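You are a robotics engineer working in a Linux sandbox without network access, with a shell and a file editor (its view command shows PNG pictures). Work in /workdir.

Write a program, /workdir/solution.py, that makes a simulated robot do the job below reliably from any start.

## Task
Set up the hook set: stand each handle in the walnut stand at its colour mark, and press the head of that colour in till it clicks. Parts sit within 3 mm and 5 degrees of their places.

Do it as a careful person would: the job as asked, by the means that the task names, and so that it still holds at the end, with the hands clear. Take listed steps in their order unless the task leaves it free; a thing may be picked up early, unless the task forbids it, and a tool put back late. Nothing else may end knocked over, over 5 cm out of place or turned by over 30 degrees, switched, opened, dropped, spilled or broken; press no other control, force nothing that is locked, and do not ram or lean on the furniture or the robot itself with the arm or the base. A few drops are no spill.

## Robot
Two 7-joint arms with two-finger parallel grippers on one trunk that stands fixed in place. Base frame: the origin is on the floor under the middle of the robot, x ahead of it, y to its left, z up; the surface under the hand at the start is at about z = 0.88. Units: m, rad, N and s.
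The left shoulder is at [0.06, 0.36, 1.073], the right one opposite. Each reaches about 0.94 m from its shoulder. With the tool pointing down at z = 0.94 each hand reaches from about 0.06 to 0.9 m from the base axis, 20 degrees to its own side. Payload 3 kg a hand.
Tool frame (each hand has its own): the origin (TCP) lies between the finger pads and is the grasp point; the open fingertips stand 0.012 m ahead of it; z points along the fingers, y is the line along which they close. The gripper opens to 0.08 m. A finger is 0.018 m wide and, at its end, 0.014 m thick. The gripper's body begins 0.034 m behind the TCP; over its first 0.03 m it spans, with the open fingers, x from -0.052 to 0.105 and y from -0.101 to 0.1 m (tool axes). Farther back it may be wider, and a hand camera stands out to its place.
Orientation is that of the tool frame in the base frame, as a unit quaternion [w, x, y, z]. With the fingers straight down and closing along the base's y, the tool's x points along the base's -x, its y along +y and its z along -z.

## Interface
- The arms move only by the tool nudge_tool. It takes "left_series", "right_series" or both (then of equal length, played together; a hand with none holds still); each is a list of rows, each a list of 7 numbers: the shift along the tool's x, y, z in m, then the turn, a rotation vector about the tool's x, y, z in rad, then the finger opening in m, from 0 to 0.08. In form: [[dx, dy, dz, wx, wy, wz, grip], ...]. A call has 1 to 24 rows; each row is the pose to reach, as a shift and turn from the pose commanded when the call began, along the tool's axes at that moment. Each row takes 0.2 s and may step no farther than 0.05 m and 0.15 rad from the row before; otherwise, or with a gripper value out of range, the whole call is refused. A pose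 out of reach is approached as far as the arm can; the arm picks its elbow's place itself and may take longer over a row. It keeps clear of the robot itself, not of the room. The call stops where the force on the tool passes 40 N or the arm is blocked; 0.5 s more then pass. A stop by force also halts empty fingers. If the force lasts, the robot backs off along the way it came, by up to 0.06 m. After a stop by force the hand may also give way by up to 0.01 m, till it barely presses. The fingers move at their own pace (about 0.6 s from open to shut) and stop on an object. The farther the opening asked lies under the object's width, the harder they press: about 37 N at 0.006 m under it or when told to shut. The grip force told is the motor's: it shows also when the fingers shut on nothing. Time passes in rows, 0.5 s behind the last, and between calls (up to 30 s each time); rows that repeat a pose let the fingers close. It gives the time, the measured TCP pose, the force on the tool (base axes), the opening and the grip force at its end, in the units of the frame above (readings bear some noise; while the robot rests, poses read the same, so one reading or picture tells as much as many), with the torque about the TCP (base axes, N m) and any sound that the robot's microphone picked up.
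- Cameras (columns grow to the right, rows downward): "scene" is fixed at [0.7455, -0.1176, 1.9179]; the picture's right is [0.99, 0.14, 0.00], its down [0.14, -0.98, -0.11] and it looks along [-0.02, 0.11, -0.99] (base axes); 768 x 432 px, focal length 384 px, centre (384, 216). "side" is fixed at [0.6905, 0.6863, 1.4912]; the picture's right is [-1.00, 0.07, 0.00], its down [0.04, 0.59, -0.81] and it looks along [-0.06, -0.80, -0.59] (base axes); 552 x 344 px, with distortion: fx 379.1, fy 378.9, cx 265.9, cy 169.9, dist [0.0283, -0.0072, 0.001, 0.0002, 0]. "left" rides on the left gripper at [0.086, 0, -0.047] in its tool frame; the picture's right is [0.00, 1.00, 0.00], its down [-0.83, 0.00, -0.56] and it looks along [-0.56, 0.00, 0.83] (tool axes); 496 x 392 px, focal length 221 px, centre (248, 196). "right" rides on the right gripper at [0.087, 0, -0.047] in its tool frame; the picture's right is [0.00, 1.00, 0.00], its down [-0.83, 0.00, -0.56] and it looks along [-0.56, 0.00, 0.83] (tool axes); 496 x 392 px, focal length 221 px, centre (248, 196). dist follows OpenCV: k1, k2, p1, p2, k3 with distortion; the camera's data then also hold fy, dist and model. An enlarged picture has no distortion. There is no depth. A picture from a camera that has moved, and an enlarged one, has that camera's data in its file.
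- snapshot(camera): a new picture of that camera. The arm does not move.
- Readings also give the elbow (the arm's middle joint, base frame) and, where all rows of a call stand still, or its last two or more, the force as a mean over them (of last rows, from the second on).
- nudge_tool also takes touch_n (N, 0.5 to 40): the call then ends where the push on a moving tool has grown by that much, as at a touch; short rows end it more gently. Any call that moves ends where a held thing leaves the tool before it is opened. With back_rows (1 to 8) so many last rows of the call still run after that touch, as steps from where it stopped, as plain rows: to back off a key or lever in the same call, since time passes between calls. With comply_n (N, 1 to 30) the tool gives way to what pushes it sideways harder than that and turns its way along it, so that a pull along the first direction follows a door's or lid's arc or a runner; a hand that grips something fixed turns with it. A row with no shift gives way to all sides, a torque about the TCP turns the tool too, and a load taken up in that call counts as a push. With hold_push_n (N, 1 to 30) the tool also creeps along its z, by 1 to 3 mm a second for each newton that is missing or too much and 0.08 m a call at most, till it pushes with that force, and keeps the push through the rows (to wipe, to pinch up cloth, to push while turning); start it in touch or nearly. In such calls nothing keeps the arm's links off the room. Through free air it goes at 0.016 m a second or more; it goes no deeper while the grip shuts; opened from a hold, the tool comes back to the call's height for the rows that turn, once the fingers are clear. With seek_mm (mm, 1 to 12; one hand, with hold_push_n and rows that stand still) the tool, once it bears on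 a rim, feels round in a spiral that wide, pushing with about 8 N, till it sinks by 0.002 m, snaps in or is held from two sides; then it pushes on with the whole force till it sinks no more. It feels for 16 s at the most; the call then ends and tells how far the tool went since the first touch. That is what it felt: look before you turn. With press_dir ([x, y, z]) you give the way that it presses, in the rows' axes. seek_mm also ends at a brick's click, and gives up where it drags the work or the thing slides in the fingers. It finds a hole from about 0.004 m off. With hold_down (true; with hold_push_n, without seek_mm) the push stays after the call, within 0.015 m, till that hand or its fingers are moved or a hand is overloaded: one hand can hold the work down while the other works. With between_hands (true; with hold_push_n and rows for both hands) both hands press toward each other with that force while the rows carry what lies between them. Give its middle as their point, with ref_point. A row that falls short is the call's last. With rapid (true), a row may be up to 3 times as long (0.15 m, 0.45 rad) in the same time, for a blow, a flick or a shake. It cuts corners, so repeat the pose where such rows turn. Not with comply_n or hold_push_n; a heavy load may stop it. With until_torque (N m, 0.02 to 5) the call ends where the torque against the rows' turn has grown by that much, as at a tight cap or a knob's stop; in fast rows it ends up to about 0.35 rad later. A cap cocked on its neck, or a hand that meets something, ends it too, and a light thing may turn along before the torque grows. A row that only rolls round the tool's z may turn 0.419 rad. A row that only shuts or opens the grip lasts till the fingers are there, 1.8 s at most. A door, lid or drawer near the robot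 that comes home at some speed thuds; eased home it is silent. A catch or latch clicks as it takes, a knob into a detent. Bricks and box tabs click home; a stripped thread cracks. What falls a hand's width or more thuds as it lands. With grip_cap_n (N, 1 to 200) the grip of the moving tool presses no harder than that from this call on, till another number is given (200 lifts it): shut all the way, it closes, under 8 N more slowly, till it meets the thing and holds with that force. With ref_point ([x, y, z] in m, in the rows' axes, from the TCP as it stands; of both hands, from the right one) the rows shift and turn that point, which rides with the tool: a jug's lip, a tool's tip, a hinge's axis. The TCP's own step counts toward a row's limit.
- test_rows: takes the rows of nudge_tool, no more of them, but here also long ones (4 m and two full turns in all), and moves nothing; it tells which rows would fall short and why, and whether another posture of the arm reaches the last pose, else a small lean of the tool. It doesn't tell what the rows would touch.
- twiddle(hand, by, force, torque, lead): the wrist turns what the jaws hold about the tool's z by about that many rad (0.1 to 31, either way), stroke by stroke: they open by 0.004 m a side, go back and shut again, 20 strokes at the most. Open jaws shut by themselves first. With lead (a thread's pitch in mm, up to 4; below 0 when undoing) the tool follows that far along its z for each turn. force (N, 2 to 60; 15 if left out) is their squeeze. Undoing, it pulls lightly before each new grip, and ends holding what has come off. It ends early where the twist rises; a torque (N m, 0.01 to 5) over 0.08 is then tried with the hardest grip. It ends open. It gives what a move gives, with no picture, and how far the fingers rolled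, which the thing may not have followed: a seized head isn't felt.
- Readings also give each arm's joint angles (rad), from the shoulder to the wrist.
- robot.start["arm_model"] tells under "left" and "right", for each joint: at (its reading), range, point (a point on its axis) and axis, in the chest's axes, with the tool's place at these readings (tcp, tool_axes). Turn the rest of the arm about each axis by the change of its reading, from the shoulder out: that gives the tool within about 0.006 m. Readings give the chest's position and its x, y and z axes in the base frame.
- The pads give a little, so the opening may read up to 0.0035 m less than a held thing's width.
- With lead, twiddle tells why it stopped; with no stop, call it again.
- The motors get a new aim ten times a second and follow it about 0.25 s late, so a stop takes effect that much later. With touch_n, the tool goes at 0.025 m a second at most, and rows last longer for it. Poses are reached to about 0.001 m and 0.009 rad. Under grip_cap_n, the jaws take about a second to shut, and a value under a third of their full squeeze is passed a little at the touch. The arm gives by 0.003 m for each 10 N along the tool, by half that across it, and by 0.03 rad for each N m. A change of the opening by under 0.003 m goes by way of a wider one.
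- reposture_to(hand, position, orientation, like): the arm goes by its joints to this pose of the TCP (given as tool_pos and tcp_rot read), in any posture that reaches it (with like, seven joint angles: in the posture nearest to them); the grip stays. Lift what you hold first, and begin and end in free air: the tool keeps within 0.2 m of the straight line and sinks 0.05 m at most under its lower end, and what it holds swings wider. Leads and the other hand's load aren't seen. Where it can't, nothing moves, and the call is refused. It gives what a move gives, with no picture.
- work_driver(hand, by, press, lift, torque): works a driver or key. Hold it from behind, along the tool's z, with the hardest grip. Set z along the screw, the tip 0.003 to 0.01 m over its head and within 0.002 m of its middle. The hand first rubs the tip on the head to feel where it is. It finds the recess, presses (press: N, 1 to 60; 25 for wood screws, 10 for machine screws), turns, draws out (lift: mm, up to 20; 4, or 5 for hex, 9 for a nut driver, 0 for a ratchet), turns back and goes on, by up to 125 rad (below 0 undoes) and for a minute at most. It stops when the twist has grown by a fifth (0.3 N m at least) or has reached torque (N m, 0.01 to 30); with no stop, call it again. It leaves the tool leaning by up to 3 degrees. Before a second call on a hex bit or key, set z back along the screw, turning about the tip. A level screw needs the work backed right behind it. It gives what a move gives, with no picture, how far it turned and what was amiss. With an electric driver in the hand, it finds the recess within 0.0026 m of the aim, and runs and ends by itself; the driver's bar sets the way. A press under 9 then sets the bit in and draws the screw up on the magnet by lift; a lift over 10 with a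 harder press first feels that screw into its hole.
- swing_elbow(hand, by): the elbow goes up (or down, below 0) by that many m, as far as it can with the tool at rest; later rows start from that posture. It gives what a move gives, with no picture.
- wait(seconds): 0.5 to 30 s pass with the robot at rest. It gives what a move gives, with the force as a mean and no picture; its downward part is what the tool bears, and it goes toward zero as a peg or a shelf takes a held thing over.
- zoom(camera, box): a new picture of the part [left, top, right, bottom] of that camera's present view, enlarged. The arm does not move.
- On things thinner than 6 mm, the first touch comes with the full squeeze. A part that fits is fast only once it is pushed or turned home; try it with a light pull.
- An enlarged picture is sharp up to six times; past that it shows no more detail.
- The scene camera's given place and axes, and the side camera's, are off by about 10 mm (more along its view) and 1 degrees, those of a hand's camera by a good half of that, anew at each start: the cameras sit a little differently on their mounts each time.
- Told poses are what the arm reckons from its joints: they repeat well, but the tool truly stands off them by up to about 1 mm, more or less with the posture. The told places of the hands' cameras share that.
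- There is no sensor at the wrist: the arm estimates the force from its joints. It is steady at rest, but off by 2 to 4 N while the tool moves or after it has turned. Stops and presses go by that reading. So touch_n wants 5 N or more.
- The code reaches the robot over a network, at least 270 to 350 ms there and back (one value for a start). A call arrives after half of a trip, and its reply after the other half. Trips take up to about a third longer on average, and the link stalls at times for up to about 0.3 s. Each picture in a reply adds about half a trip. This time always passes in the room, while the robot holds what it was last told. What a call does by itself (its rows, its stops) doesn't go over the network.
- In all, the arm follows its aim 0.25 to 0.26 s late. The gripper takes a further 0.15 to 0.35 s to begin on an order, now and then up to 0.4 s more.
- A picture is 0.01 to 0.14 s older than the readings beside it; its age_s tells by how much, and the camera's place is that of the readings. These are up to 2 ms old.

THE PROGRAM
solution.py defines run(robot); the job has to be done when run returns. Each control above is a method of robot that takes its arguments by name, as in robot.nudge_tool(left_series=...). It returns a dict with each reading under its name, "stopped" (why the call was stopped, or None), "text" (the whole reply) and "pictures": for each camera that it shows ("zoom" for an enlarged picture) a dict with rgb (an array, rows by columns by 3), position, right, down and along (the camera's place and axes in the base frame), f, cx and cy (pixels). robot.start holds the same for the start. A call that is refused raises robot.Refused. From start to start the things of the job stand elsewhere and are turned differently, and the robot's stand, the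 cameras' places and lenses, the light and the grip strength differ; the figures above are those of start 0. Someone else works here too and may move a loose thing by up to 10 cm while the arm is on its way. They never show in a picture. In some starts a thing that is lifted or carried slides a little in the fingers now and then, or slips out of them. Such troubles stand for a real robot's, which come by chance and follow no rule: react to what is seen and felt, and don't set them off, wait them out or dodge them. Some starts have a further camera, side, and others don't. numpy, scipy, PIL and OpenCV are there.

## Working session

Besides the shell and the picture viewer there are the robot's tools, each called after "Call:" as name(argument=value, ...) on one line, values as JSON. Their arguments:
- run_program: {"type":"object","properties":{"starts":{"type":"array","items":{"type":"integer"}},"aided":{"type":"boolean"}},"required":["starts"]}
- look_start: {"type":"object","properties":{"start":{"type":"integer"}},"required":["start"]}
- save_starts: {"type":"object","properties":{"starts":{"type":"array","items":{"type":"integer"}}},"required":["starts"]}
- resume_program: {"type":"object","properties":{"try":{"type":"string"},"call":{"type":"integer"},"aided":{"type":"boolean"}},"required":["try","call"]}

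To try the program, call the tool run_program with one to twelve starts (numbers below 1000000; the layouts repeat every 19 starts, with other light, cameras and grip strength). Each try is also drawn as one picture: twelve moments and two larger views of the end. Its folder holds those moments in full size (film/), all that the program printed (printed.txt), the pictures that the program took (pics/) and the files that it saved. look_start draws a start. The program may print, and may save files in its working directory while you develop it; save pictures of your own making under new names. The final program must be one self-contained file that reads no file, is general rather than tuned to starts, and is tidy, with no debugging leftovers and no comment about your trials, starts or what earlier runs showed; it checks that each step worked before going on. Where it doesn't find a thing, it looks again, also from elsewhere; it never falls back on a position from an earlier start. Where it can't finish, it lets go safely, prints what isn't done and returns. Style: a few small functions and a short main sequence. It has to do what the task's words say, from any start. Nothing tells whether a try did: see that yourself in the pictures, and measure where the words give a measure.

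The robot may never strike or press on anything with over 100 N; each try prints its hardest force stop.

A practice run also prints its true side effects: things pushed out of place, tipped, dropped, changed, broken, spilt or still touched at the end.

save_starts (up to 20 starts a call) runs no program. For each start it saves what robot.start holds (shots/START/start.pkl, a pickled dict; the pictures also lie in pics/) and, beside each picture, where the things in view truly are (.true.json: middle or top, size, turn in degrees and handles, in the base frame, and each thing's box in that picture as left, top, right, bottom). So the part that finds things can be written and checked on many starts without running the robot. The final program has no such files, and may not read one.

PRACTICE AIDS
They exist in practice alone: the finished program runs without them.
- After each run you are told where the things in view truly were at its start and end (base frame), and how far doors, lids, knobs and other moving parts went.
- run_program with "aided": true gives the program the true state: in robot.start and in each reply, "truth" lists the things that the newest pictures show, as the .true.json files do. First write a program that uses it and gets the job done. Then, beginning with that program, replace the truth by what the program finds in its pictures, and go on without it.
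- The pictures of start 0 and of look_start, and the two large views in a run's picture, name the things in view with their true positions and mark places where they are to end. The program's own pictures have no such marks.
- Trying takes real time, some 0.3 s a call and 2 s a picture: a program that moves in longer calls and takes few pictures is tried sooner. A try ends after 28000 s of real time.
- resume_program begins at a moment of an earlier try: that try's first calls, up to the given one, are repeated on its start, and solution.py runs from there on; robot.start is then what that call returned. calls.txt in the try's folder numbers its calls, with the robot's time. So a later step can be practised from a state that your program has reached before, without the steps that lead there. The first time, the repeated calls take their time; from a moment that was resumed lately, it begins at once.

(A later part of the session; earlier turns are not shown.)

View /tmp/m0.png

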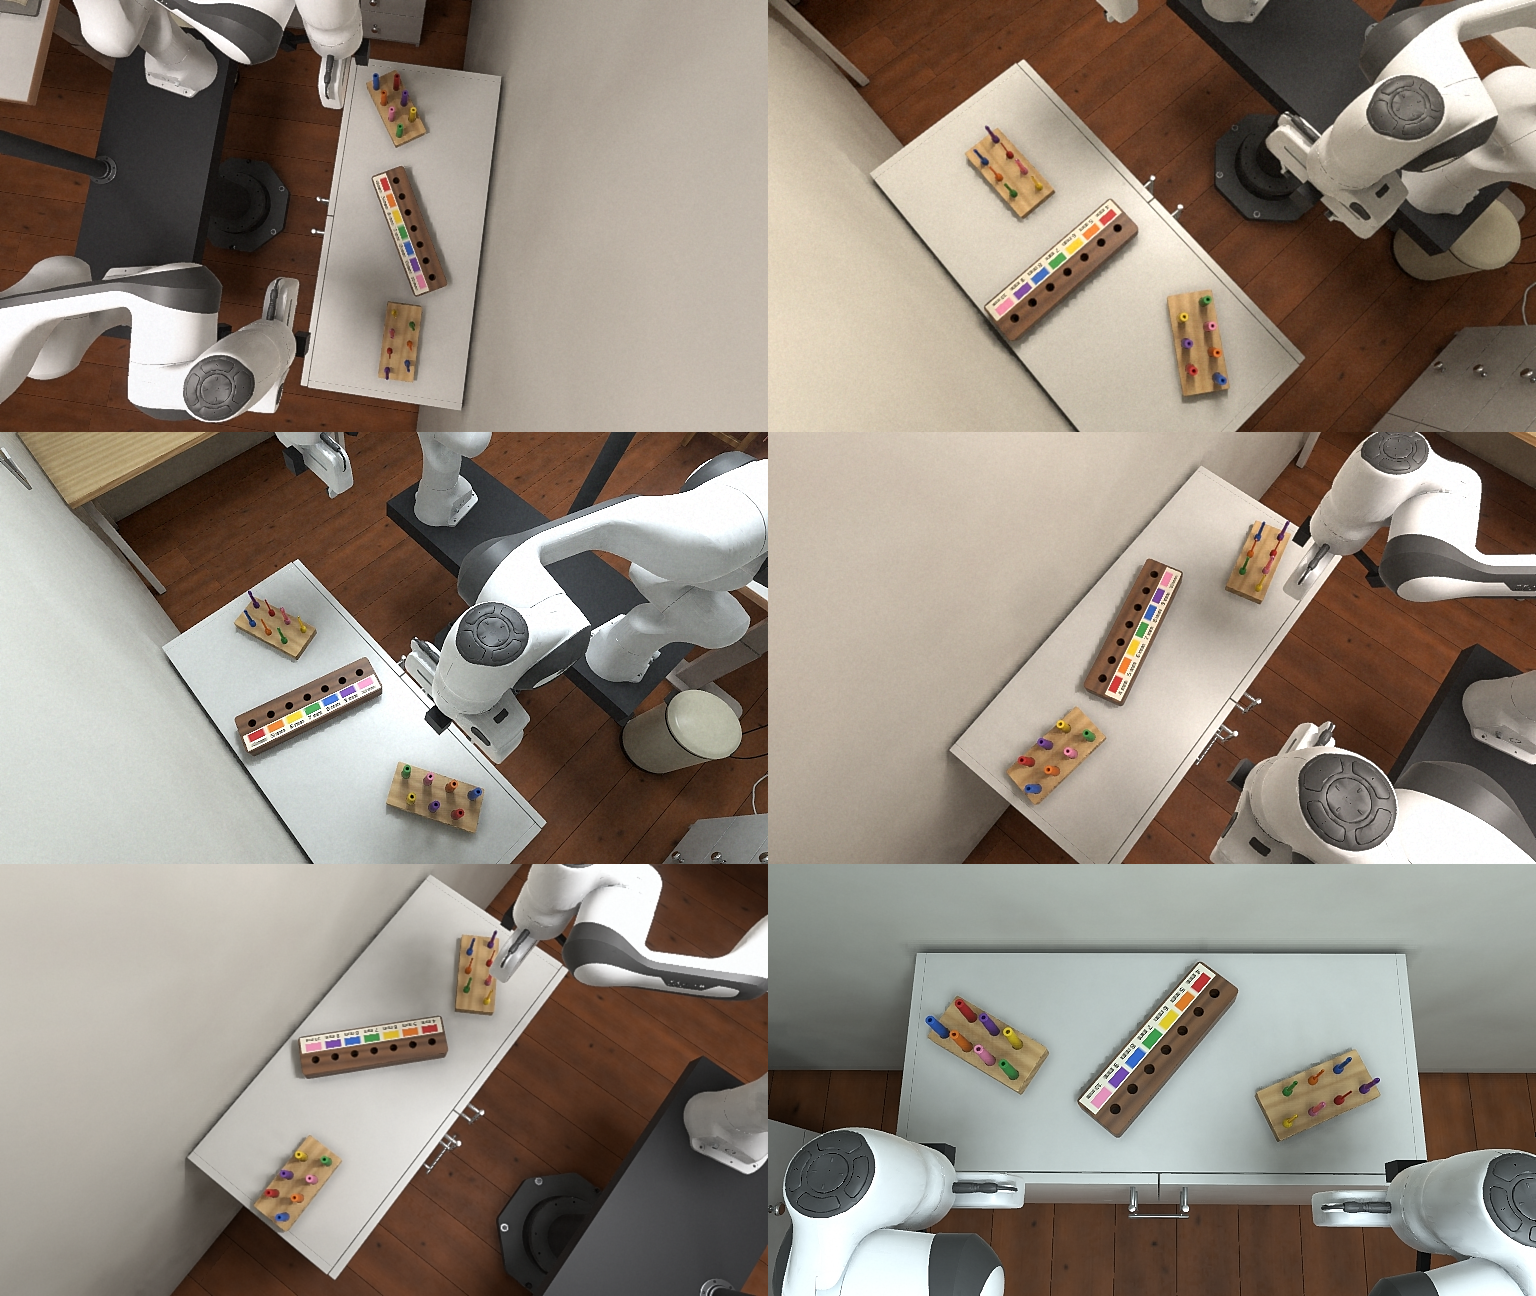

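View /tmp/m1.png

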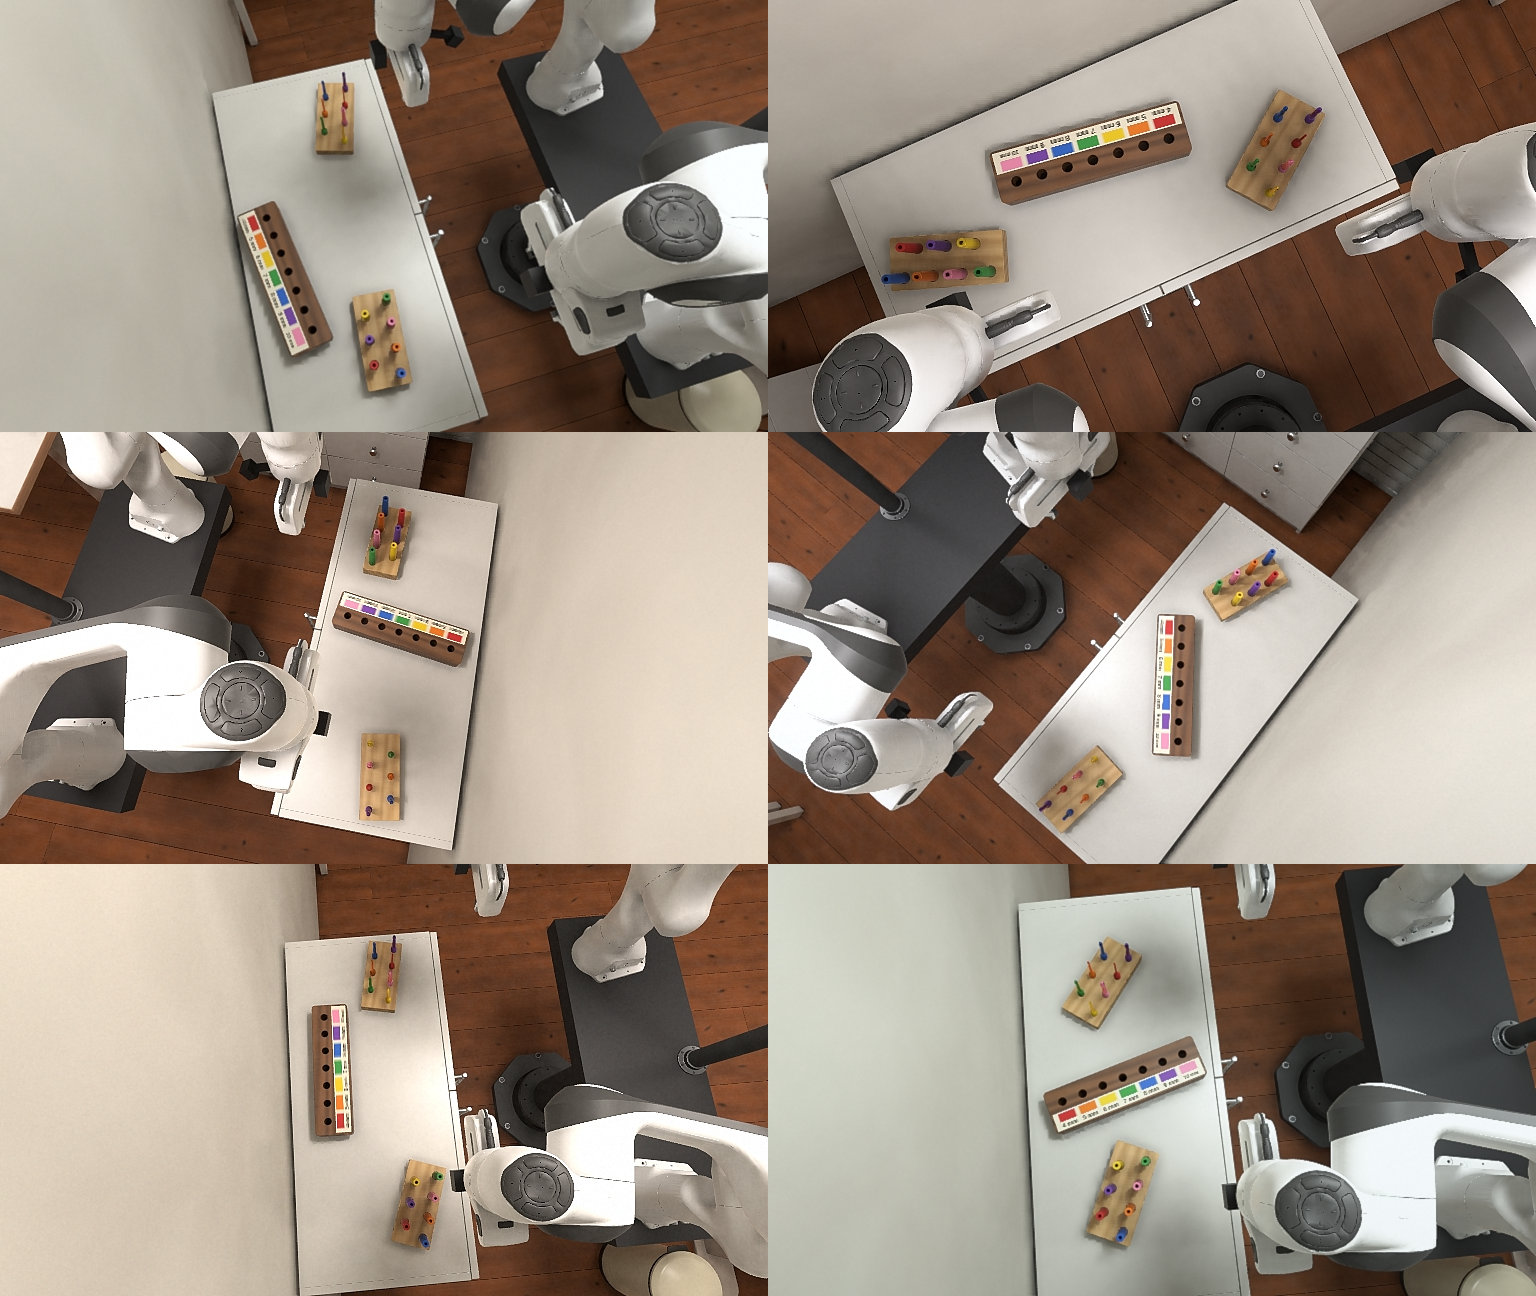

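View /tmp/m2.png

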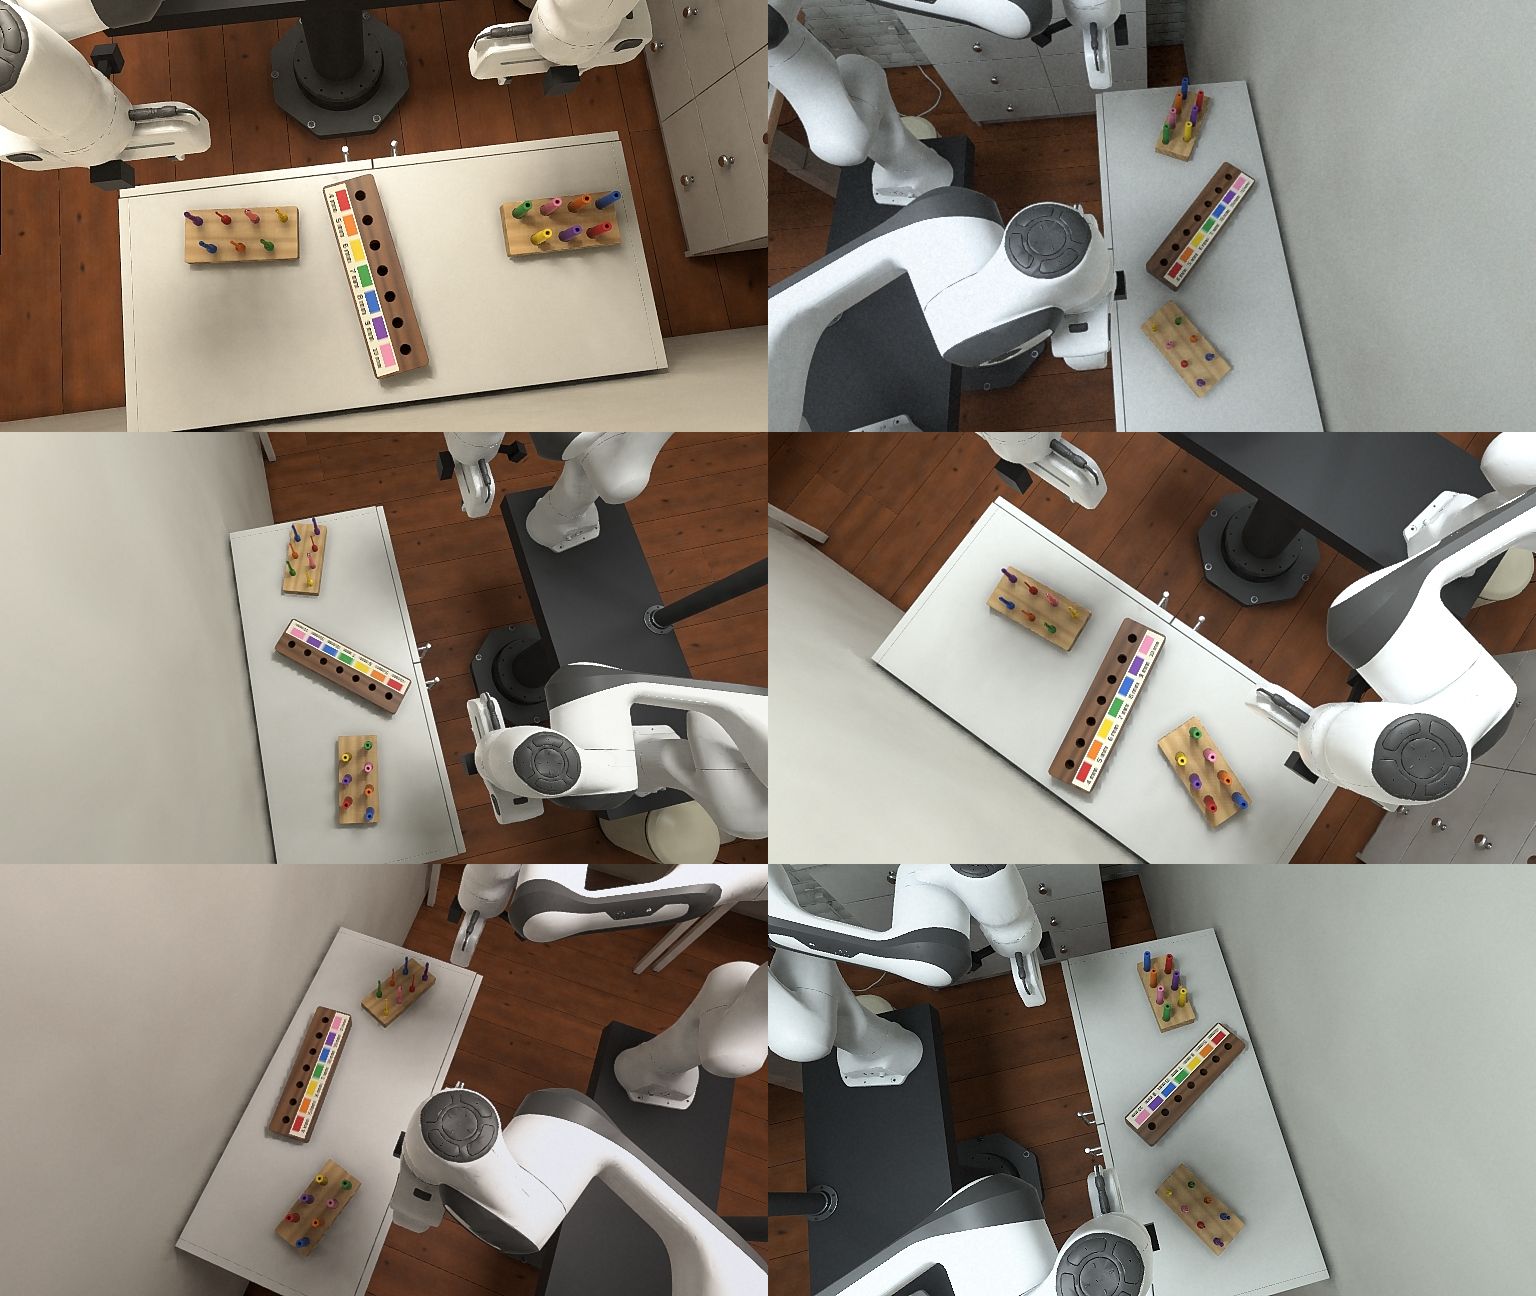

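```bash
cd /workdir && mkdir -p dev && cat > dev/base.py <<'EOF'
import numpy as np, cv2, json, pickle
from scipy.spatial.transform import Rotation as Rot, Slerp

def pose(r, hand):
    w,x,y,z = r[hand+'_tcp_rot']
    return np.array(r[hand+'_tool_pos']), Rot.from_quat([x,y,z,w]).as_matrix()

DOWN=np.diag([-1.,1,-1])
def orient(yaw, lean):
    return Rot.from_euler('z',yaw).as_matrix() @ Rot.from_euler('y',-lean).as_matrix() @ DOWN

class R:
    def __init__(s, robot):
        s.robot=robot; s.last=robot.start; s.grip={h:min(0.08,s.last[h+'_finger_gap']) for h in ('left','right')}
    def move(s, hand, p, Rm=None, grip=None, step=0.045, hold=0, **kw):
        p0,R0=pose(s.last,hand)
        if Rm is None: Rm=R0
        if p is None: p=p0
        if grip is not None: s.grip[hand]=grip
        d=R0.T@(np.array(p)-p0); w=Rot.from_matrix(R0.T@Rm).as_rotvec()
        n=int(max(1,np.ceil(np.linalg.norm(d)/step),np.ceil(np.linalg.norm(w)/0.14)))
        n=min(n,24-hold)
        rows=[[*map(float,d*k/n),*map(float,w*k/n),s.grip[hand]] for k in list(range(1,n+1))+[n]*hold]
        s.last=s.robot.nudge_tool(**{hand+'_series':rows},**kw)
        q,Q=pose(s.last,hand)
        print(hand,'t',s.last['time'],'at',q.round(4),'err',((q-p)*1000).round(1),np.degrees(Rot.from_matrix(Q@Rm.T).as_rotvec()).round(2),'F',s.last[hand+'_wrist_force'],'gap',s.last[hand+'_finger_gap'],s.last[hand+'_gripper_force'],'stop',s.last['stopped'], 'pics',list(s.last.get('pictures',{})))
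        return s.last
EOF
cat dev/base.py > solution.py; cat >> solution.py <<'EOF'
def run(robot):
    r=R(robot)
    print(json.dumps(robot.start.get('truth')))
    z=robot.zoom(camera='side',box=[170,90,262,160]); print(z['text']); print(list(z.keys()))
    robot.zoom(camera='side',box=[160,230,320,344])
    robot.zoom(camera='scene',box=[330,160,490,300])
    x=r.move('left',[0.62,0.26,1.03],orient(0,0.7)); print(x['text']); print(list(x.keys()))
    x=robot.snapshot(camera='left'); print(x['text'])
    robot.zoom(camera='left',box=[150,80,350,240])
    r.move('right',[0.70,-0.35,0.99],orient(0,1.2))
    robot.snapshot(camera='right')
    robot.zoom(camera='right',box=[150,100,350,260])
    robot.snapshot(camera='side')
    robot.snapshot(camera='scene')
    x=robot.test_rows(right_series=[[0,0,0.1,0,0,0,0.08],[0,0,0.4,0,0,0,0.08]]); print(x)
EOF
```

```text
(no output)
```

Call:
run_program(starts=[0], aided=true)

```text
start 0: the program ran to its end; ended at 13 s after 12 calls; force stops 0; side effects: none; picture: runs/002_start0/film.png
truly, at the start (base frame, m): walnut hook stand middle [0.792, -0.062, 0.902], turned -62.0 degrees; hook handle middle [0.707, 0.315, 0.932], turned -57.0 degrees; hook handle middle [0.68, 0.268, 0.932], turned -57.0 degrees; hook handle middle [0.76, 0.234, 0.932], turned -57.0 degrees; hook handle middle [0.733, 0.188, 0.932], turned -57.0 degrees; hook handle middle [0.654, 0.308, 0.932], turned -57.0 degrees; hook handle middle [0.734, 0.274, 0.932], turned -57.0 degrees; hook handle middle [0.707, 0.228, 0.932], turned -57.0 degrees; hook head middle [0.786, -0.371, 0.933], turned -89.0 degrees; hook head middle [0.834, -0.346, 0.933], turned -89.0 degrees; hook head middle [0.785, -0.275, 0.933],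 turned -89.0 degrees; hook head middle [0.833, -0.298, 0.933], turned -89.0 degrees; hook head middle [0.834, -0.394, 0.933], turned -89.0 degrees; hook head middle [0.787, -0.419, 0.933], turned -89.0 degrees; hook head middle [0.785, -0.323, 0.933], turned -89.0 degrees; handle block middle [0.714, 0.261, 0.895], turned -57.0 degrees
truly, at the end (base frame, m): walnut hook stand middle [0.792, -0.062, 0.902], turned -62.0 degrees; hook handle middle [0.707, 0.315, 0.932], turned -57.0 degrees; hook handle middle [0.68, 0.268, 0.932], turned -57.0 degrees; hook handle middle [0.76, 0.234, 0.932], turned -57.0 degrees; hook handle middle [0.733, 0.188, 0.932], turned -57.0 degrees; hook handle middle [0.654, 0.308, 0.932], turned -57.0 degrees; hook handle middle [0.734, 0.274, 0.932], turned -57.0 degrees; hook handle middle [0.707, 0.228, 0.932], turned -57.0 degrees; hook head middle [0.786, -0.371, 0.933], turned -89.0 degrees; hook head middle [0.834, -0.346, 0.933], turned -89.0 degrees; hook head middle [0.785, -0.275, 0.933], turned -89.0 degrees; hook head middle [0.833, -0.298, 0.933], turned -89.0 degrees; hook head middle [0.834, -0.394, 0.933], turned -89.0 degrees; hook head middle [0.787, -0.419, 0.933], turned -89.0 degrees; hook head middle [0.785, -0.323, 0.933], turned -89.0 degrees; head block middle [0.81, -0.347, 0.892], turned -89.0 degrees
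e)', 'right hand would fall short': 'row 2 (row 2: joint 1, 2 at its end (1 is at the shoulder); short by 0.11 m and 0.0 rad; no clear posture reaches the last pose from here)', 'truth': [{'name': 'walnut hook stand', 'centre': [0.792, -0.062, 0.902], 'size': [0.33, 0.09, 0.044], 'yaw': -62.0, 'tilt': 0, 'foot_top_z': [0.88, 0.924]}, {'name': 'hook handle', 'centre': [0.707, 0.315, 0.932], 'size': [0.017, 0.017, 0.092], 'yaw': -57.0, 'tilt': 0, 'foot_top_z': [0.886, 0.978]}, {'name': 'hook handle', 'centre': [0.68, 0.268, 0.932], 'size': [0.017, 0.017, 0.092], 'yaw': -57.0, 'tilt': 0, 'foot_top_z': [0.886, 0.978]}, {'name': 'hook handle', 'centre': [0.76, 0.234, 0.932], 'size': [0.017, 0.017, 0.092], 'yaw': -57.0, 'tilt': 0, 'foot_top_z': [0.886, 0.978]}, {'name': 'hook handle', 'centre': [0.733, 0.188, 0.932], 'size': [0.017, 0.017, 0.092], 'yaw': -57.0, 'tilt': 0, 'foot_top_z': [0.886, 0.978]}, {'name': 'hook handle', 'centre': [0.654, 0.308, 0.932], 'size': [0.017, 0.017, 0.092], 'yaw': -57.0, 'tilt': 0, 'foot_top_z': [0.886, 0.978]}, {'name': 'hook handle', 'centre': [0.734, 0.274, 0.932], 'size': [0.017, 0.017, 0.092], 'yaw': -57.0, 'tilt': 0, 'foot_top_z': [0.886, 0.978]}, {'name': 'hook handle', 'centre': [0.707, 0.228, 0.932], 'size': [0.017, 0.017, 0.092], 'yaw': -57.0, 'tilt': 0, 'foot_top_z': [0.886, 0.978]}, {'name': 'hook head', 'centre': [0.786, -0.371, 0.933], 'size': [0.015, 0.015, 0.085], 'yaw': -89.0, 'tilt': 0, 'foot_top_z': [0.891, 0.976]}, {'name': 'hook head', 'centre': [0.834, -0.346, 0.933], 'size': [0.015, 0.015, 0.085], 'yaw': -89.0, 'tilt': 0, 'foot_top_z': [0.891, 0.976]}, {'name': 'hook head', 'centre': [0.785, -0.275, 0.933], 'size': [0.015, 0.015, 0.085], 'yaw': -89.0, 'tilt': 0, 'foot_top_z': [0.891, 0.976]}, {'name': 'hook head', 'centre':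 [0.833, -0.298, 0.933], 'size': [0.015, 0.015, 0.085], 'yaw': -89.0, 'tilt': 0, 'foot_top_z': [0.891, 0.976]}, {'name': 'hook head', 'centre': [0.834, -0.394, 0.933], 'size': [0.015, 0.015, 0.085], 'yaw': -89.0, 'tilt': 0, 'foot_top_z': [0.891, 0.976]}, {'name': 'hook head', 'centre': [0.787, -0.419, 0.933], 'size': [0.015, 0.015, 0.085], 'yaw': -89.0, 'tilt': 0, 'foot_top_z': [0.891, 0.976]}, {'name': 'hook head', 'centre': [0.785, -0.323, 0.933], 'size': [0.015, 0.015, 0.085], 'yaw': -89.0, 'tilt': 0, 'foot_top_z': [0.891, 0.976]}, {'name': 'head block', 'centre': [0.81, -0.347, 0.892], 'size': [0.19, 0.09, 0.024], 'yaw': -89.0, 'tilt': 0, 'foot_top_z': [0.88, 0.904]}], 'pictures': {}}
```

```bash
cd /workdir && ls -R runs/002_start0 | head -60; cut -c1-700 runs/002_start0/printed.txt; cat runs/002_start0/calls.txt | cut -c1-200
```

```text
runs/002_start0:
calls.txt
film
film.png
pics
printed.txt
solution.py

runs/002_start0/film:
00_0s.png
01_0s.png
02_11s.png
03_11s.png
04_11s.png
05_11s.png
06_12s.png
07_12s.png
08_12s.png
09_12s.png
10_13s.png
11_13s.png

runs/002_start0/pics:
000_left.json
000_left.png
000_right.json
000_right.png
000_scene.json
000_scene.png
000_side.json
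000_side.png
001_zoom.json
001_zoom.png
002_zoom.json
002_zoom.png
003_zoom.json
003_zoom.png
005_left.json
005_left.png
006_zoom.json
006_zoom.png
009_right.json
009_right.png
010_zoom.json
010_zoom.png
011_side.json
011_side.png
012_scene.json
012_scene.png
[{"name": "walnut hook stand", "centre": [0.792, -0.062, 0.902], "size": [0.33, 0.09, 0.044], "yaw": -62.0, "tilt": 0, "foot_top_z": [0.88, 0.924]}, {"name": "hook handle", "centre": [0.707, 0.315, 0.932], "size": [0.017, 0.017, 0.092], "yaw": -57.0, "tilt": 0, "foot_top_z": [0.886, 0.978]}, {"name": "hook handle", "centre": [0.68, 0.268, 0.932], "size": [0.017, 0.017, 0.092], "yaw": -57.0, "tilt": 0, "foot_top_z": [0.886, 0.978]}, {"name": "hook handle", "centre": [0.76, 0.234, 0.932], "size": [0.017, 0.017, 0.092], "yaw": -57.0, "tilt": 0, "foot_top_z": [0.886, 0.978]}, {"name": "hook handle", "centre": [0.733, 0.188, 0.932], "size": [0.017, 0.017, 0.092], "yaw": -57.0, "tilt": 0, "foot_to
4.95 times; it has an f, cx and cy of its own
['stopped', 'text', '4.95 times; it has an f, cx and cy of its own', 'truth', 'pictures']
left t 3.6 at [0.6199 0.2601 1.0313] err [-0.1  0.1  1.3] [ 0.32 -0.24  0.12] F [-0.1, -0.7, 1.0] gap 0.0801 0.0 stop None pics []
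time: 3.6
left_tool_pos: [0.6199, 0.2601, 1.0313]
left_tcp_rot: [0.345, 0.0, 0.939, 0.003]
left_wrist_force: [-0.1, -0.7, 1.0]
left_wrist_torque: [-0.05, -0.01, 0.09]
left_finger_gap: 0.0801
left_gripper_force: 0.0
left_joint angles: [-0.075, -0.026, 0.138, 2.435, -0.986, 0.054, 1.033]
left_elbow: [0.1339, 0.3538, 1.391]
right_tool_pos: [0.5849, -0.2905, 1.2034]
right_tcp_rot: [0.0, 0.0, 1.0, 0.0]
right_wrist_force: [1.0, 0.8, 0.6]
right_wrist_torque: [-0.28, 0.44, 0.4]
right_finger_gap: 0.0801
right_gripper_force: 0.0
right_joint angles: [0.096, -0.105, 0.033, 1.85, 0.003, 1.396, 0.129]
right_elbow: [0.108, -0.353, 1.3958]
left joints allow a turn about the tool's z of: [4.538, -1.047]
chest position: [-0.0002, -0.0002, 1.073]
chest axes: [[1.0, 0.0, 0.0002], [0.0, 1.0, 0.0001], [-0.0002, -0.0001, 1.0]]
['stopped', 'text', 'time', 'left_tool_pos', 'left_tcp_rot', 'left_wrist_force', 'left_wrist_torque', 'left_finger_gap', 'left_gripper_force', 'left_joint angles', 'left_elbow', 'right_tool_pos', 'right_tcp_rot', 'right_wrist_force', 'right_wrist_torque', 'right_finger_gap', 'right_gripper_force', 'right_joint angles', 'right_elbow', "left joints allow a turn about the tool's z of", 'chest position', 'chest axes', 'truth', 'pictures']
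taken
right t 10.6 at [ 0.7004 -0.3491  0.9901] err [0.4 0.9 0.1] [ 0.   -0.15  0.  ] F [2.2, 1.3, 1.1] gap 0.0801 0.0 stop None pics []
{'stopped': None, 'text': 'right hand would fall short: row 2 (row 2: joint 1, 2 at its end (1 is at the shoulder); short by 0.11 m and 0.0 rad; no clear posture reaches the last pose from here)', 'right hand would fall short': 'row 2 (row 2: joint 1, 2 at its end (1 is at the shoulder); short by 0.11 m and 0.0 rad; no clear posture reaches the last pose from here)', 'truth': [{'name': 'walnut hook stand', 'centre': [0.792, -0.062, 0.902], 'size': [0.33, 0.09, 0.044], 'yaw': -62.0, 'tilt': 0, 'foot_top_z': [0.88, 0.924]}, {'name': 'hook handle', 'centre': [0.707, 0.315, 0.932], 'size': [0.017, 0.017, 0.092], 'yaw': -57.0, 'tilt': 0, 'foot_top_z': [0.886, 0.978]}, {'name': 'hook handle', 'cen
1 0.2 s zoom
2 0.7 s zoom
3 1.2 s zoom
4 3.6 s nudge_tool
5 3.9 s snapshot
6 4.5 s zoom
7 10.6 s nudge_tool
8 10.9 s snapshot
9 11.4 s zoom
10 12.0 s snapshot
11 12.5 s snapshot
12 13.0 s test_rows
```

View /workdir/runs/002_start0/film.png

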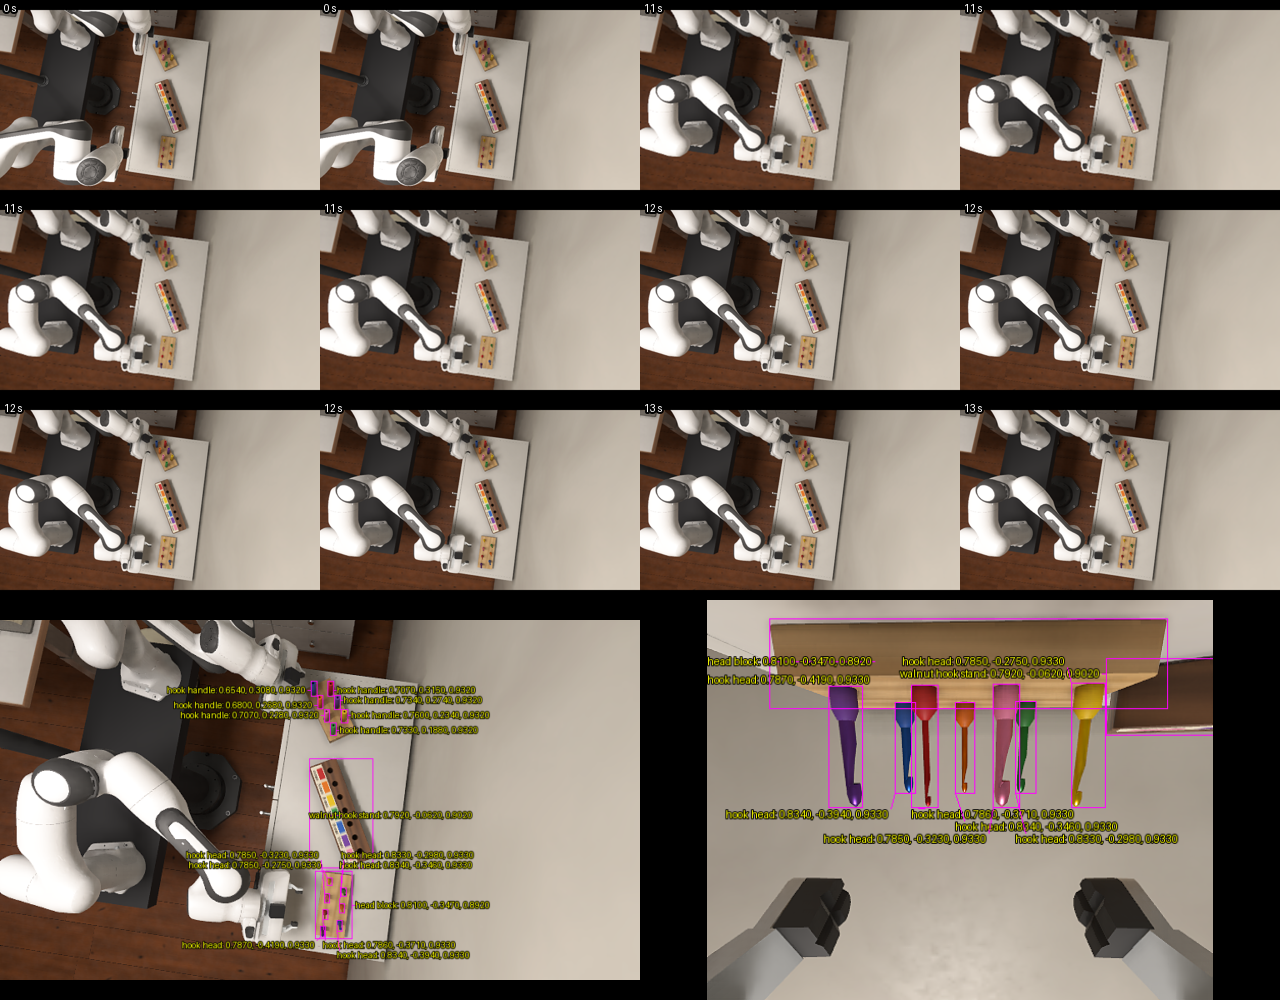

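```bash
cd /workdir && cat > dev/mont.py <<'EOF'
import sys,cv2,numpy as np
def mont(files,out,cols=3,w=640,label=True):
    ims=[]
    for f in files:
        im=cv2.imread(f) if isinstance(f,str) else f
        im=cv2.resize(im,(w,int(im.shape[0]*w/im.shape[1])),interpolation=cv2.INTER_AREA if w<im.shape[1] else cv2.INTER_CUBIC)
        if label and isinstance(f,str): cv2.putText(im,'/'.join(f.split('/')[-3::2]),(4,14),0,0.45,(0,255,255),1)
        ims.append(im)
    h=max(i.shape[0] for i in ims)
    ims=[np.pad(i,((0,h-i.shape[0]),(0,0),(0,0))) for i in ims]
    while len(ims)%cols: ims.append(ims[0]*0)
    cv2.imwrite(out,np.vstack([np.hstack(ims[j:j+cols]) for j in range(0,len(ims),cols)]))
if __name__=='__main__':
    mont(sys.argv[4:],sys.argv[1],int(sys.argv[2]),int(sys.argv[3]))
EOF
P=runs/002_start0/pics; python3 dev/mont.py /tmp/a.png 3 620 $P/001_zoom.png $P/002_zoom.png $P/003_zoom.png $P/005_left.png $P/006_zoom.png $P/010_zoom.png; cat $P/001_zoom.json $P/006_zoom.json $P/005_left.json; python3 -c "
import cv2,glob
for f in sorted(glob.glob('$P/*zoom.png')): print(f,cv2.imread(f).shape)"
```

```text
{"position": [0.6905, 0.6863, 1.4912], "right": [-0.9972, 0.0746, 0.0], "down": [0.0441, 0.5887, -0.8072], "along": [-0.0602, -0.8049, -0.5903], "f": 1878.2, "cx": 522.6, "cy": 395.7, "age_s": 0.045}{"position": [0.5239, 0.2596, 1.0109], "right": [-0.0013, 1.0, -0.0032], "down": [0.2678, 0.0034, 0.9635], "along": [0.9635, 0.0003, -0.2678], "f": 540.7, "cx": 243.1, "cy": 284.2, "age_s": 0.051}{"position": [0.5238, 0.2596, 1.0108], "right": [-0.0017, 1.0, -0.0036], "down": [0.2678, 0.0039, 0.9635], "along": [0.9635, 0.0007, -0.2678], "f": 220.7, "cx": 248.0, "cy": 196.0, "age_s": 0.043}runs/002_start0/pics/001_zoom.png (347, 552, 3)
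runs/002_start0/pics/002_zoom.png (347, 552, 3)
runs/002_start0/pics/003_zoom.png (432, 768, 3)
runs/002_start0/pics/006_zoom.png (392, 496, 3)
runs/002_start0/pics/010_zoom.png (392, 496, 3)
```

View /tmp/a.png

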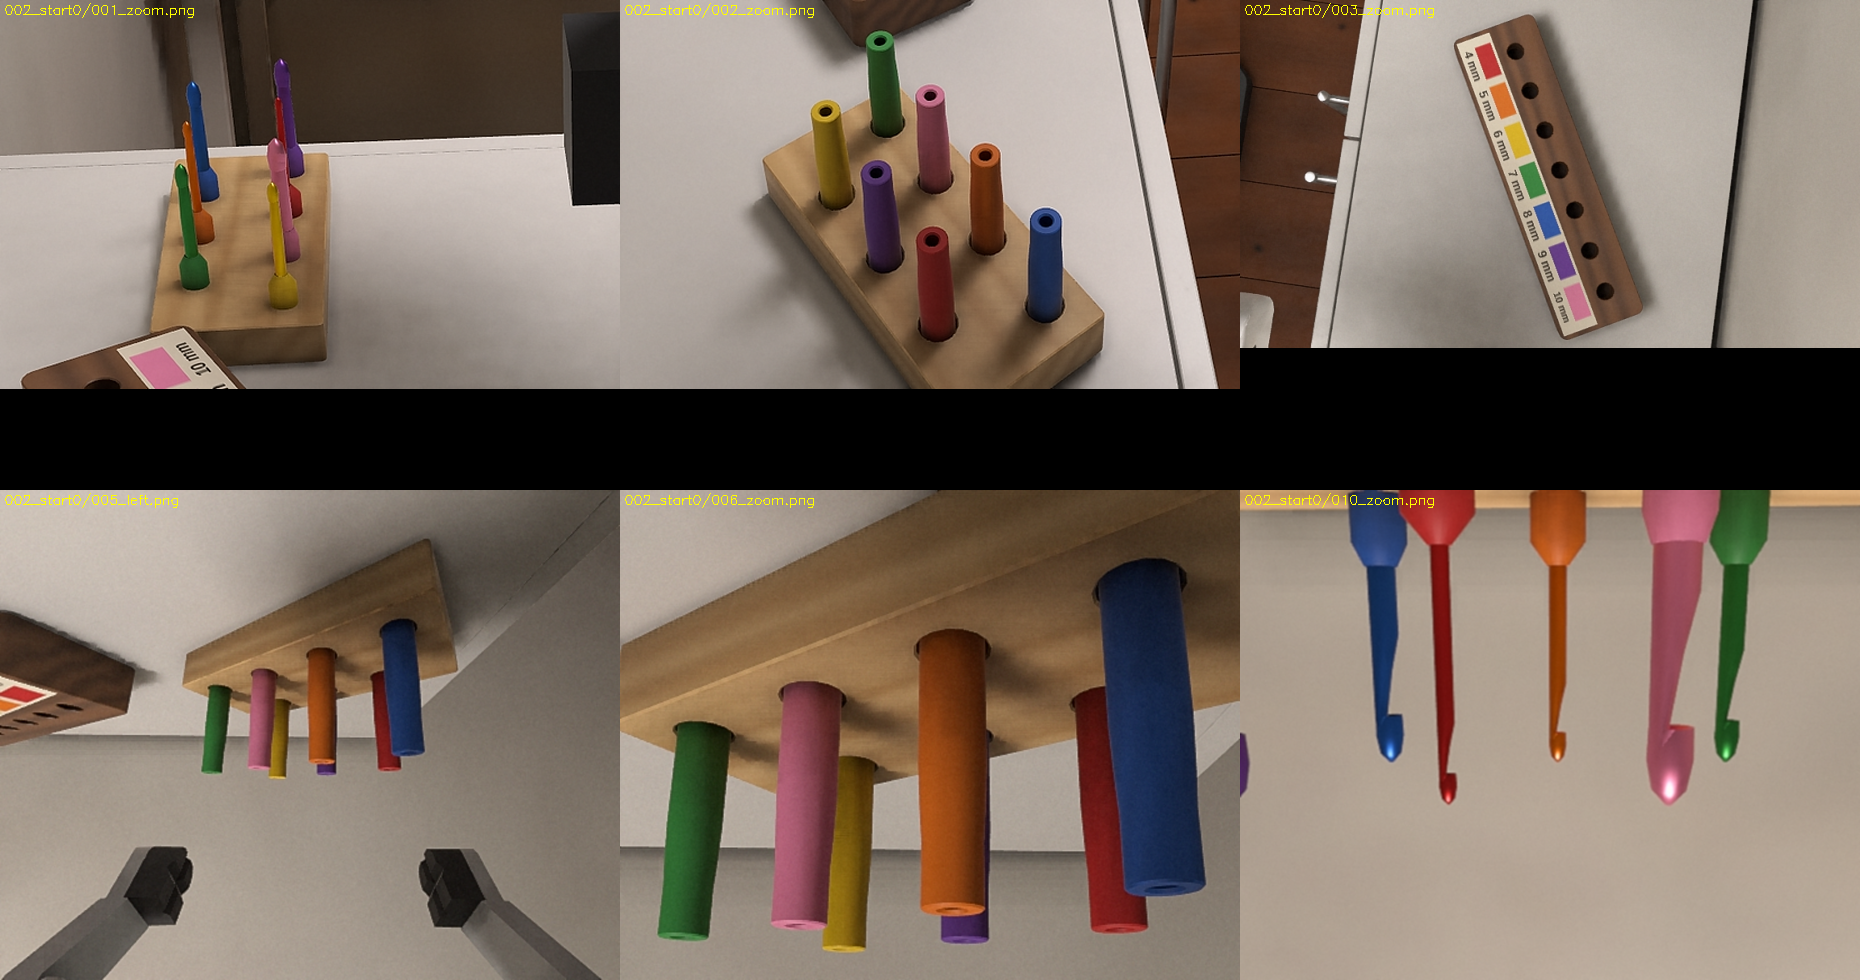

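```bash
cd /workdir && cat > dev/lay.py <<'EOF'
import pickle,json,glob,numpy as np,cv2
def layout(i):
    T={}
    for f in sorted(glob.glob(f'/workdir/shots/{i}/pics/*.true.json'),key=lambda f:'scene' not in f):
        for t in json.load(open(f))['things']:
            T.setdefault((t['name'],tuple(t['centre'])),t)
    T=list(T.values())
    g=lambda n:[t for t in T if t['name']==n]
    return g('walnut hook stand')[0],g('hook handle'),g('hook head')
def project(p,P):
    d=np.asarray(P)-p['position']; z=d@p['along']
    return np.stack([p['cx']+p['f']*(d@p['right'])/z,p['cy']+p['f']*(d@p['down'])/z],-1)
def ortho(p,z,x0=0.5,x1=1.1,y0=-0.6,y1=0.6,res=0.002):
    X,Y=np.meshgrid(np.arange(x1,x0,-res),np.arange(y1,y0,-res),indexing='ij')
    uv=project(p,np.stack([X,Y,X*0+z],-1)).astype(np.float32)-0.5
    return cv2.remap(p['rgb'][...,::-1].copy(),uv[...,0],uv[...,1],cv2.INTER_LINEAR)
if __name__=='__main__':
    np.set_printoptions(linewidth=200,precision=2,suppress=True)
    L=np.array([.06,.36]);R=np.array([.06,-.36]);ims=[]
    for i in range(19):
        s,ha,he=layout(i); a=np.radians(s['yaw']); u=np.array([np.cos(a),np.sin(a)]); v=np.array([-u[1],u[0]])
        H=np.array(s['centre'][:2])+np.arange(-3,4)[:,None]*0.044*u+0.018*v
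        print(i,'L',np.linalg.norm(H-L,axis=1)[[0,3,6]],'R',np.linalg.norm(H-R,axis=1)[[0,3,6]],'xmax %.3f'%H[:,0].max(),'handles L %.2f R %.2f'%(max(np.linalg.norm(t['centre'][:2]-L) for t in ha),max(np.linalg.norm(t['centre'][:2]-R) for t in ha)),'heads R %.2f L %.2f'%(max(np.linalg.norm(t['centre'][:2]-R) for t in he),max(np.linalg.norm(t['centre'][:2]-L) for t in he)))
        p=pickle.load(open(f'shots/{i}/start.pkl','rb'))['pictures']['scene']
        im=ortho(p,0.88,res=0.0025)
        for S in (L,R): cv2.circle(im,(int((0.6-S[1])/0.0025),int((1.1-S[0])/0.0025)),int(0.9/0.0025),(0,0,255),1)
        cv2.putText(im,str(i),(5,20),0,0.7,(255,0,0),2)
        ims.append(im)
    ims.append(ims[0]*0)
    cv2.imwrite('/tmp/a.png',np.vstack([np.hstack(ims[j:j+4]) for j in range(0,20,4)]))
EOF
python3 dev/lay.py
cat dev/base.py > solution.py; cat >> solution.py <<'EOF'
def up(yaw,lean): return orient(yaw,lean)@Rot.from_euler('z',np.pi).as_matrix()
def quat(Rm):
    x,y,z,w=Rot.from_matrix(Rm).as_quat(); return [float(w),float(x),float(y),float(z)]
def run(robot):
    r=R(robot)
    for hand,p,o in (('left',[0.70,0.16,1.10],up(0,0.785)),('right',[0.66,-0.16,1.12],up(np.pi/2,np.pi/2+0.2))):
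        try:
            r.last=robot.reposture_to(hand=hand,position=p,orientation=quat(o)); print(r.last['text'])
        except robot.Refused as e: print('refused',e)
    r.move('left',None,grip=0.03,hold=3)
    robot.snapshot(camera='right'); robot.snapshot(camera='left')
    robot.zoom(camera='right',box=[148,0,348,160])
    robot.snapshot(camera='side')
    robot.snapshot(camera='scene')
    r.last=robot.reposture_to(hand='right',position=[0.68,-0.1,1.05],orientation=quat(up(0.45,0.785)))
    r.move('right',[0.715,-0.103,0.91],grip=0.0,hold=2)
    for k in range(1,9):
        r.move('right',[0.715+0.883*(0.02+0.01*k),-0.103+0.469*(0.02+0.01*k),0.91],step=0.005,hold=2,touch_n=20)
    robot.snapshot(camera='right')
EOF
```

```text
0 L [0.75 0.85 0.97] R [0.81 0.81 0.83] xmax 0.870 handles L 0.71 R 0.94 heads R 0.78 L 1.08
1 L [0.78 0.89 1.01] R [0.74 0.86 0.99] xmax 0.992 handles L 0.75 R 0.98 heads R 0.79 L 1.05
2 L [0.96 0.83 0.71] R [0.91 0.8  0.7 ] xmax 0.920 handles L 0.71 R 0.97 heads R 0.72 L 0.97
3 L [0.79 0.85 0.93] R [0.95 0.9  0.88] xmax 0.888 handles L 0.77 R 1.09 heads R 0.70 L 0.96
4 L [0.76 0.8  0.86] R [0.73 0.86 0.98] xmax 0.894 handles L 0.73 R 1.07 heads R 0.73 L 0.97
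5 L [0.93 0.8  0.67] R [0.89 0.83 0.79] xmax 0.891 handles L 0.79 R 1.09 heads R 0.71 L 0.93
6 L [0.97 0.9  0.83] R [0.88 0.91 0.95] xmax 0.909 handles L 0.73 R 0.93 heads R 0.68 L 1.00
7 L [0.86 0.82 0.8 ] R [0.8  0.87 0.96] xmax 0.840 handles L 0.75 R 1.07 heads R 0.71 L 0.95
8 L [0.91 0.78 0.65] R [0.95 0.84 0.74] xmax 0.913 handles L 0.68 R 0.99 heads R 0.77 L 1.02
9 L [0.7  0.81 0.92] R [0.89 0.9  0.92] xmax 0.907 handles L 0.78 R 1.11 heads R 0.78 L 0.99
10 L [0.88 0.92 0.98] R [0.96 0.9  0.86] xmax 0.899 handles L 0.67 R 0.98 heads R 0.72 L 0.97
11 L [0.9  0.79 0.7 ] R [0.95 0.82 0.7 ] xmax 0.910 handles L 0.79 R 1.03 heads R 0.82 L 0.95
12 L [0.67 0.78 0.89] R [0.7  0.82 0.95] xmax 0.906 handles L 0.70 R 1.03 heads R 0.69 L 0.88
13 L [0.74 0.78 0.84] R [0.73 0.86 0.99] xmax 0.878 handles L 0.78 R 1.09 heads R 0.73 L 0.93
14 L [0.67 0.8  0.93] R [0.75 0.79 0.85] xmax 0.873 handles L 0.75 R 0.98 heads R 0.78 L 1.05
15 L [0.95 0.85 0.75] R [0.91 0.79 0.66] xmax 0.921 handles L 0.78 R 0.95 heads R 0.69 L 0.97
16 L [0.84 0.89 0.96] R [0.97 0.92 0.88] xmax 0.901 handles L 0.71 R 1.00 heads R 0.75 L 0.97
17 L [0.9  0.82 0.75] R [0.97 0.84 0.71] xmax 0.919 handles L 0.79 R 1.04 heads R 0.74 L 0.98
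18 L [0.91 0.8  0.7 ] R [0.83 0.82 0.83] xmax 0.843 handles L 0.73 R 1.04 heads R 0.71 L 0.95
```

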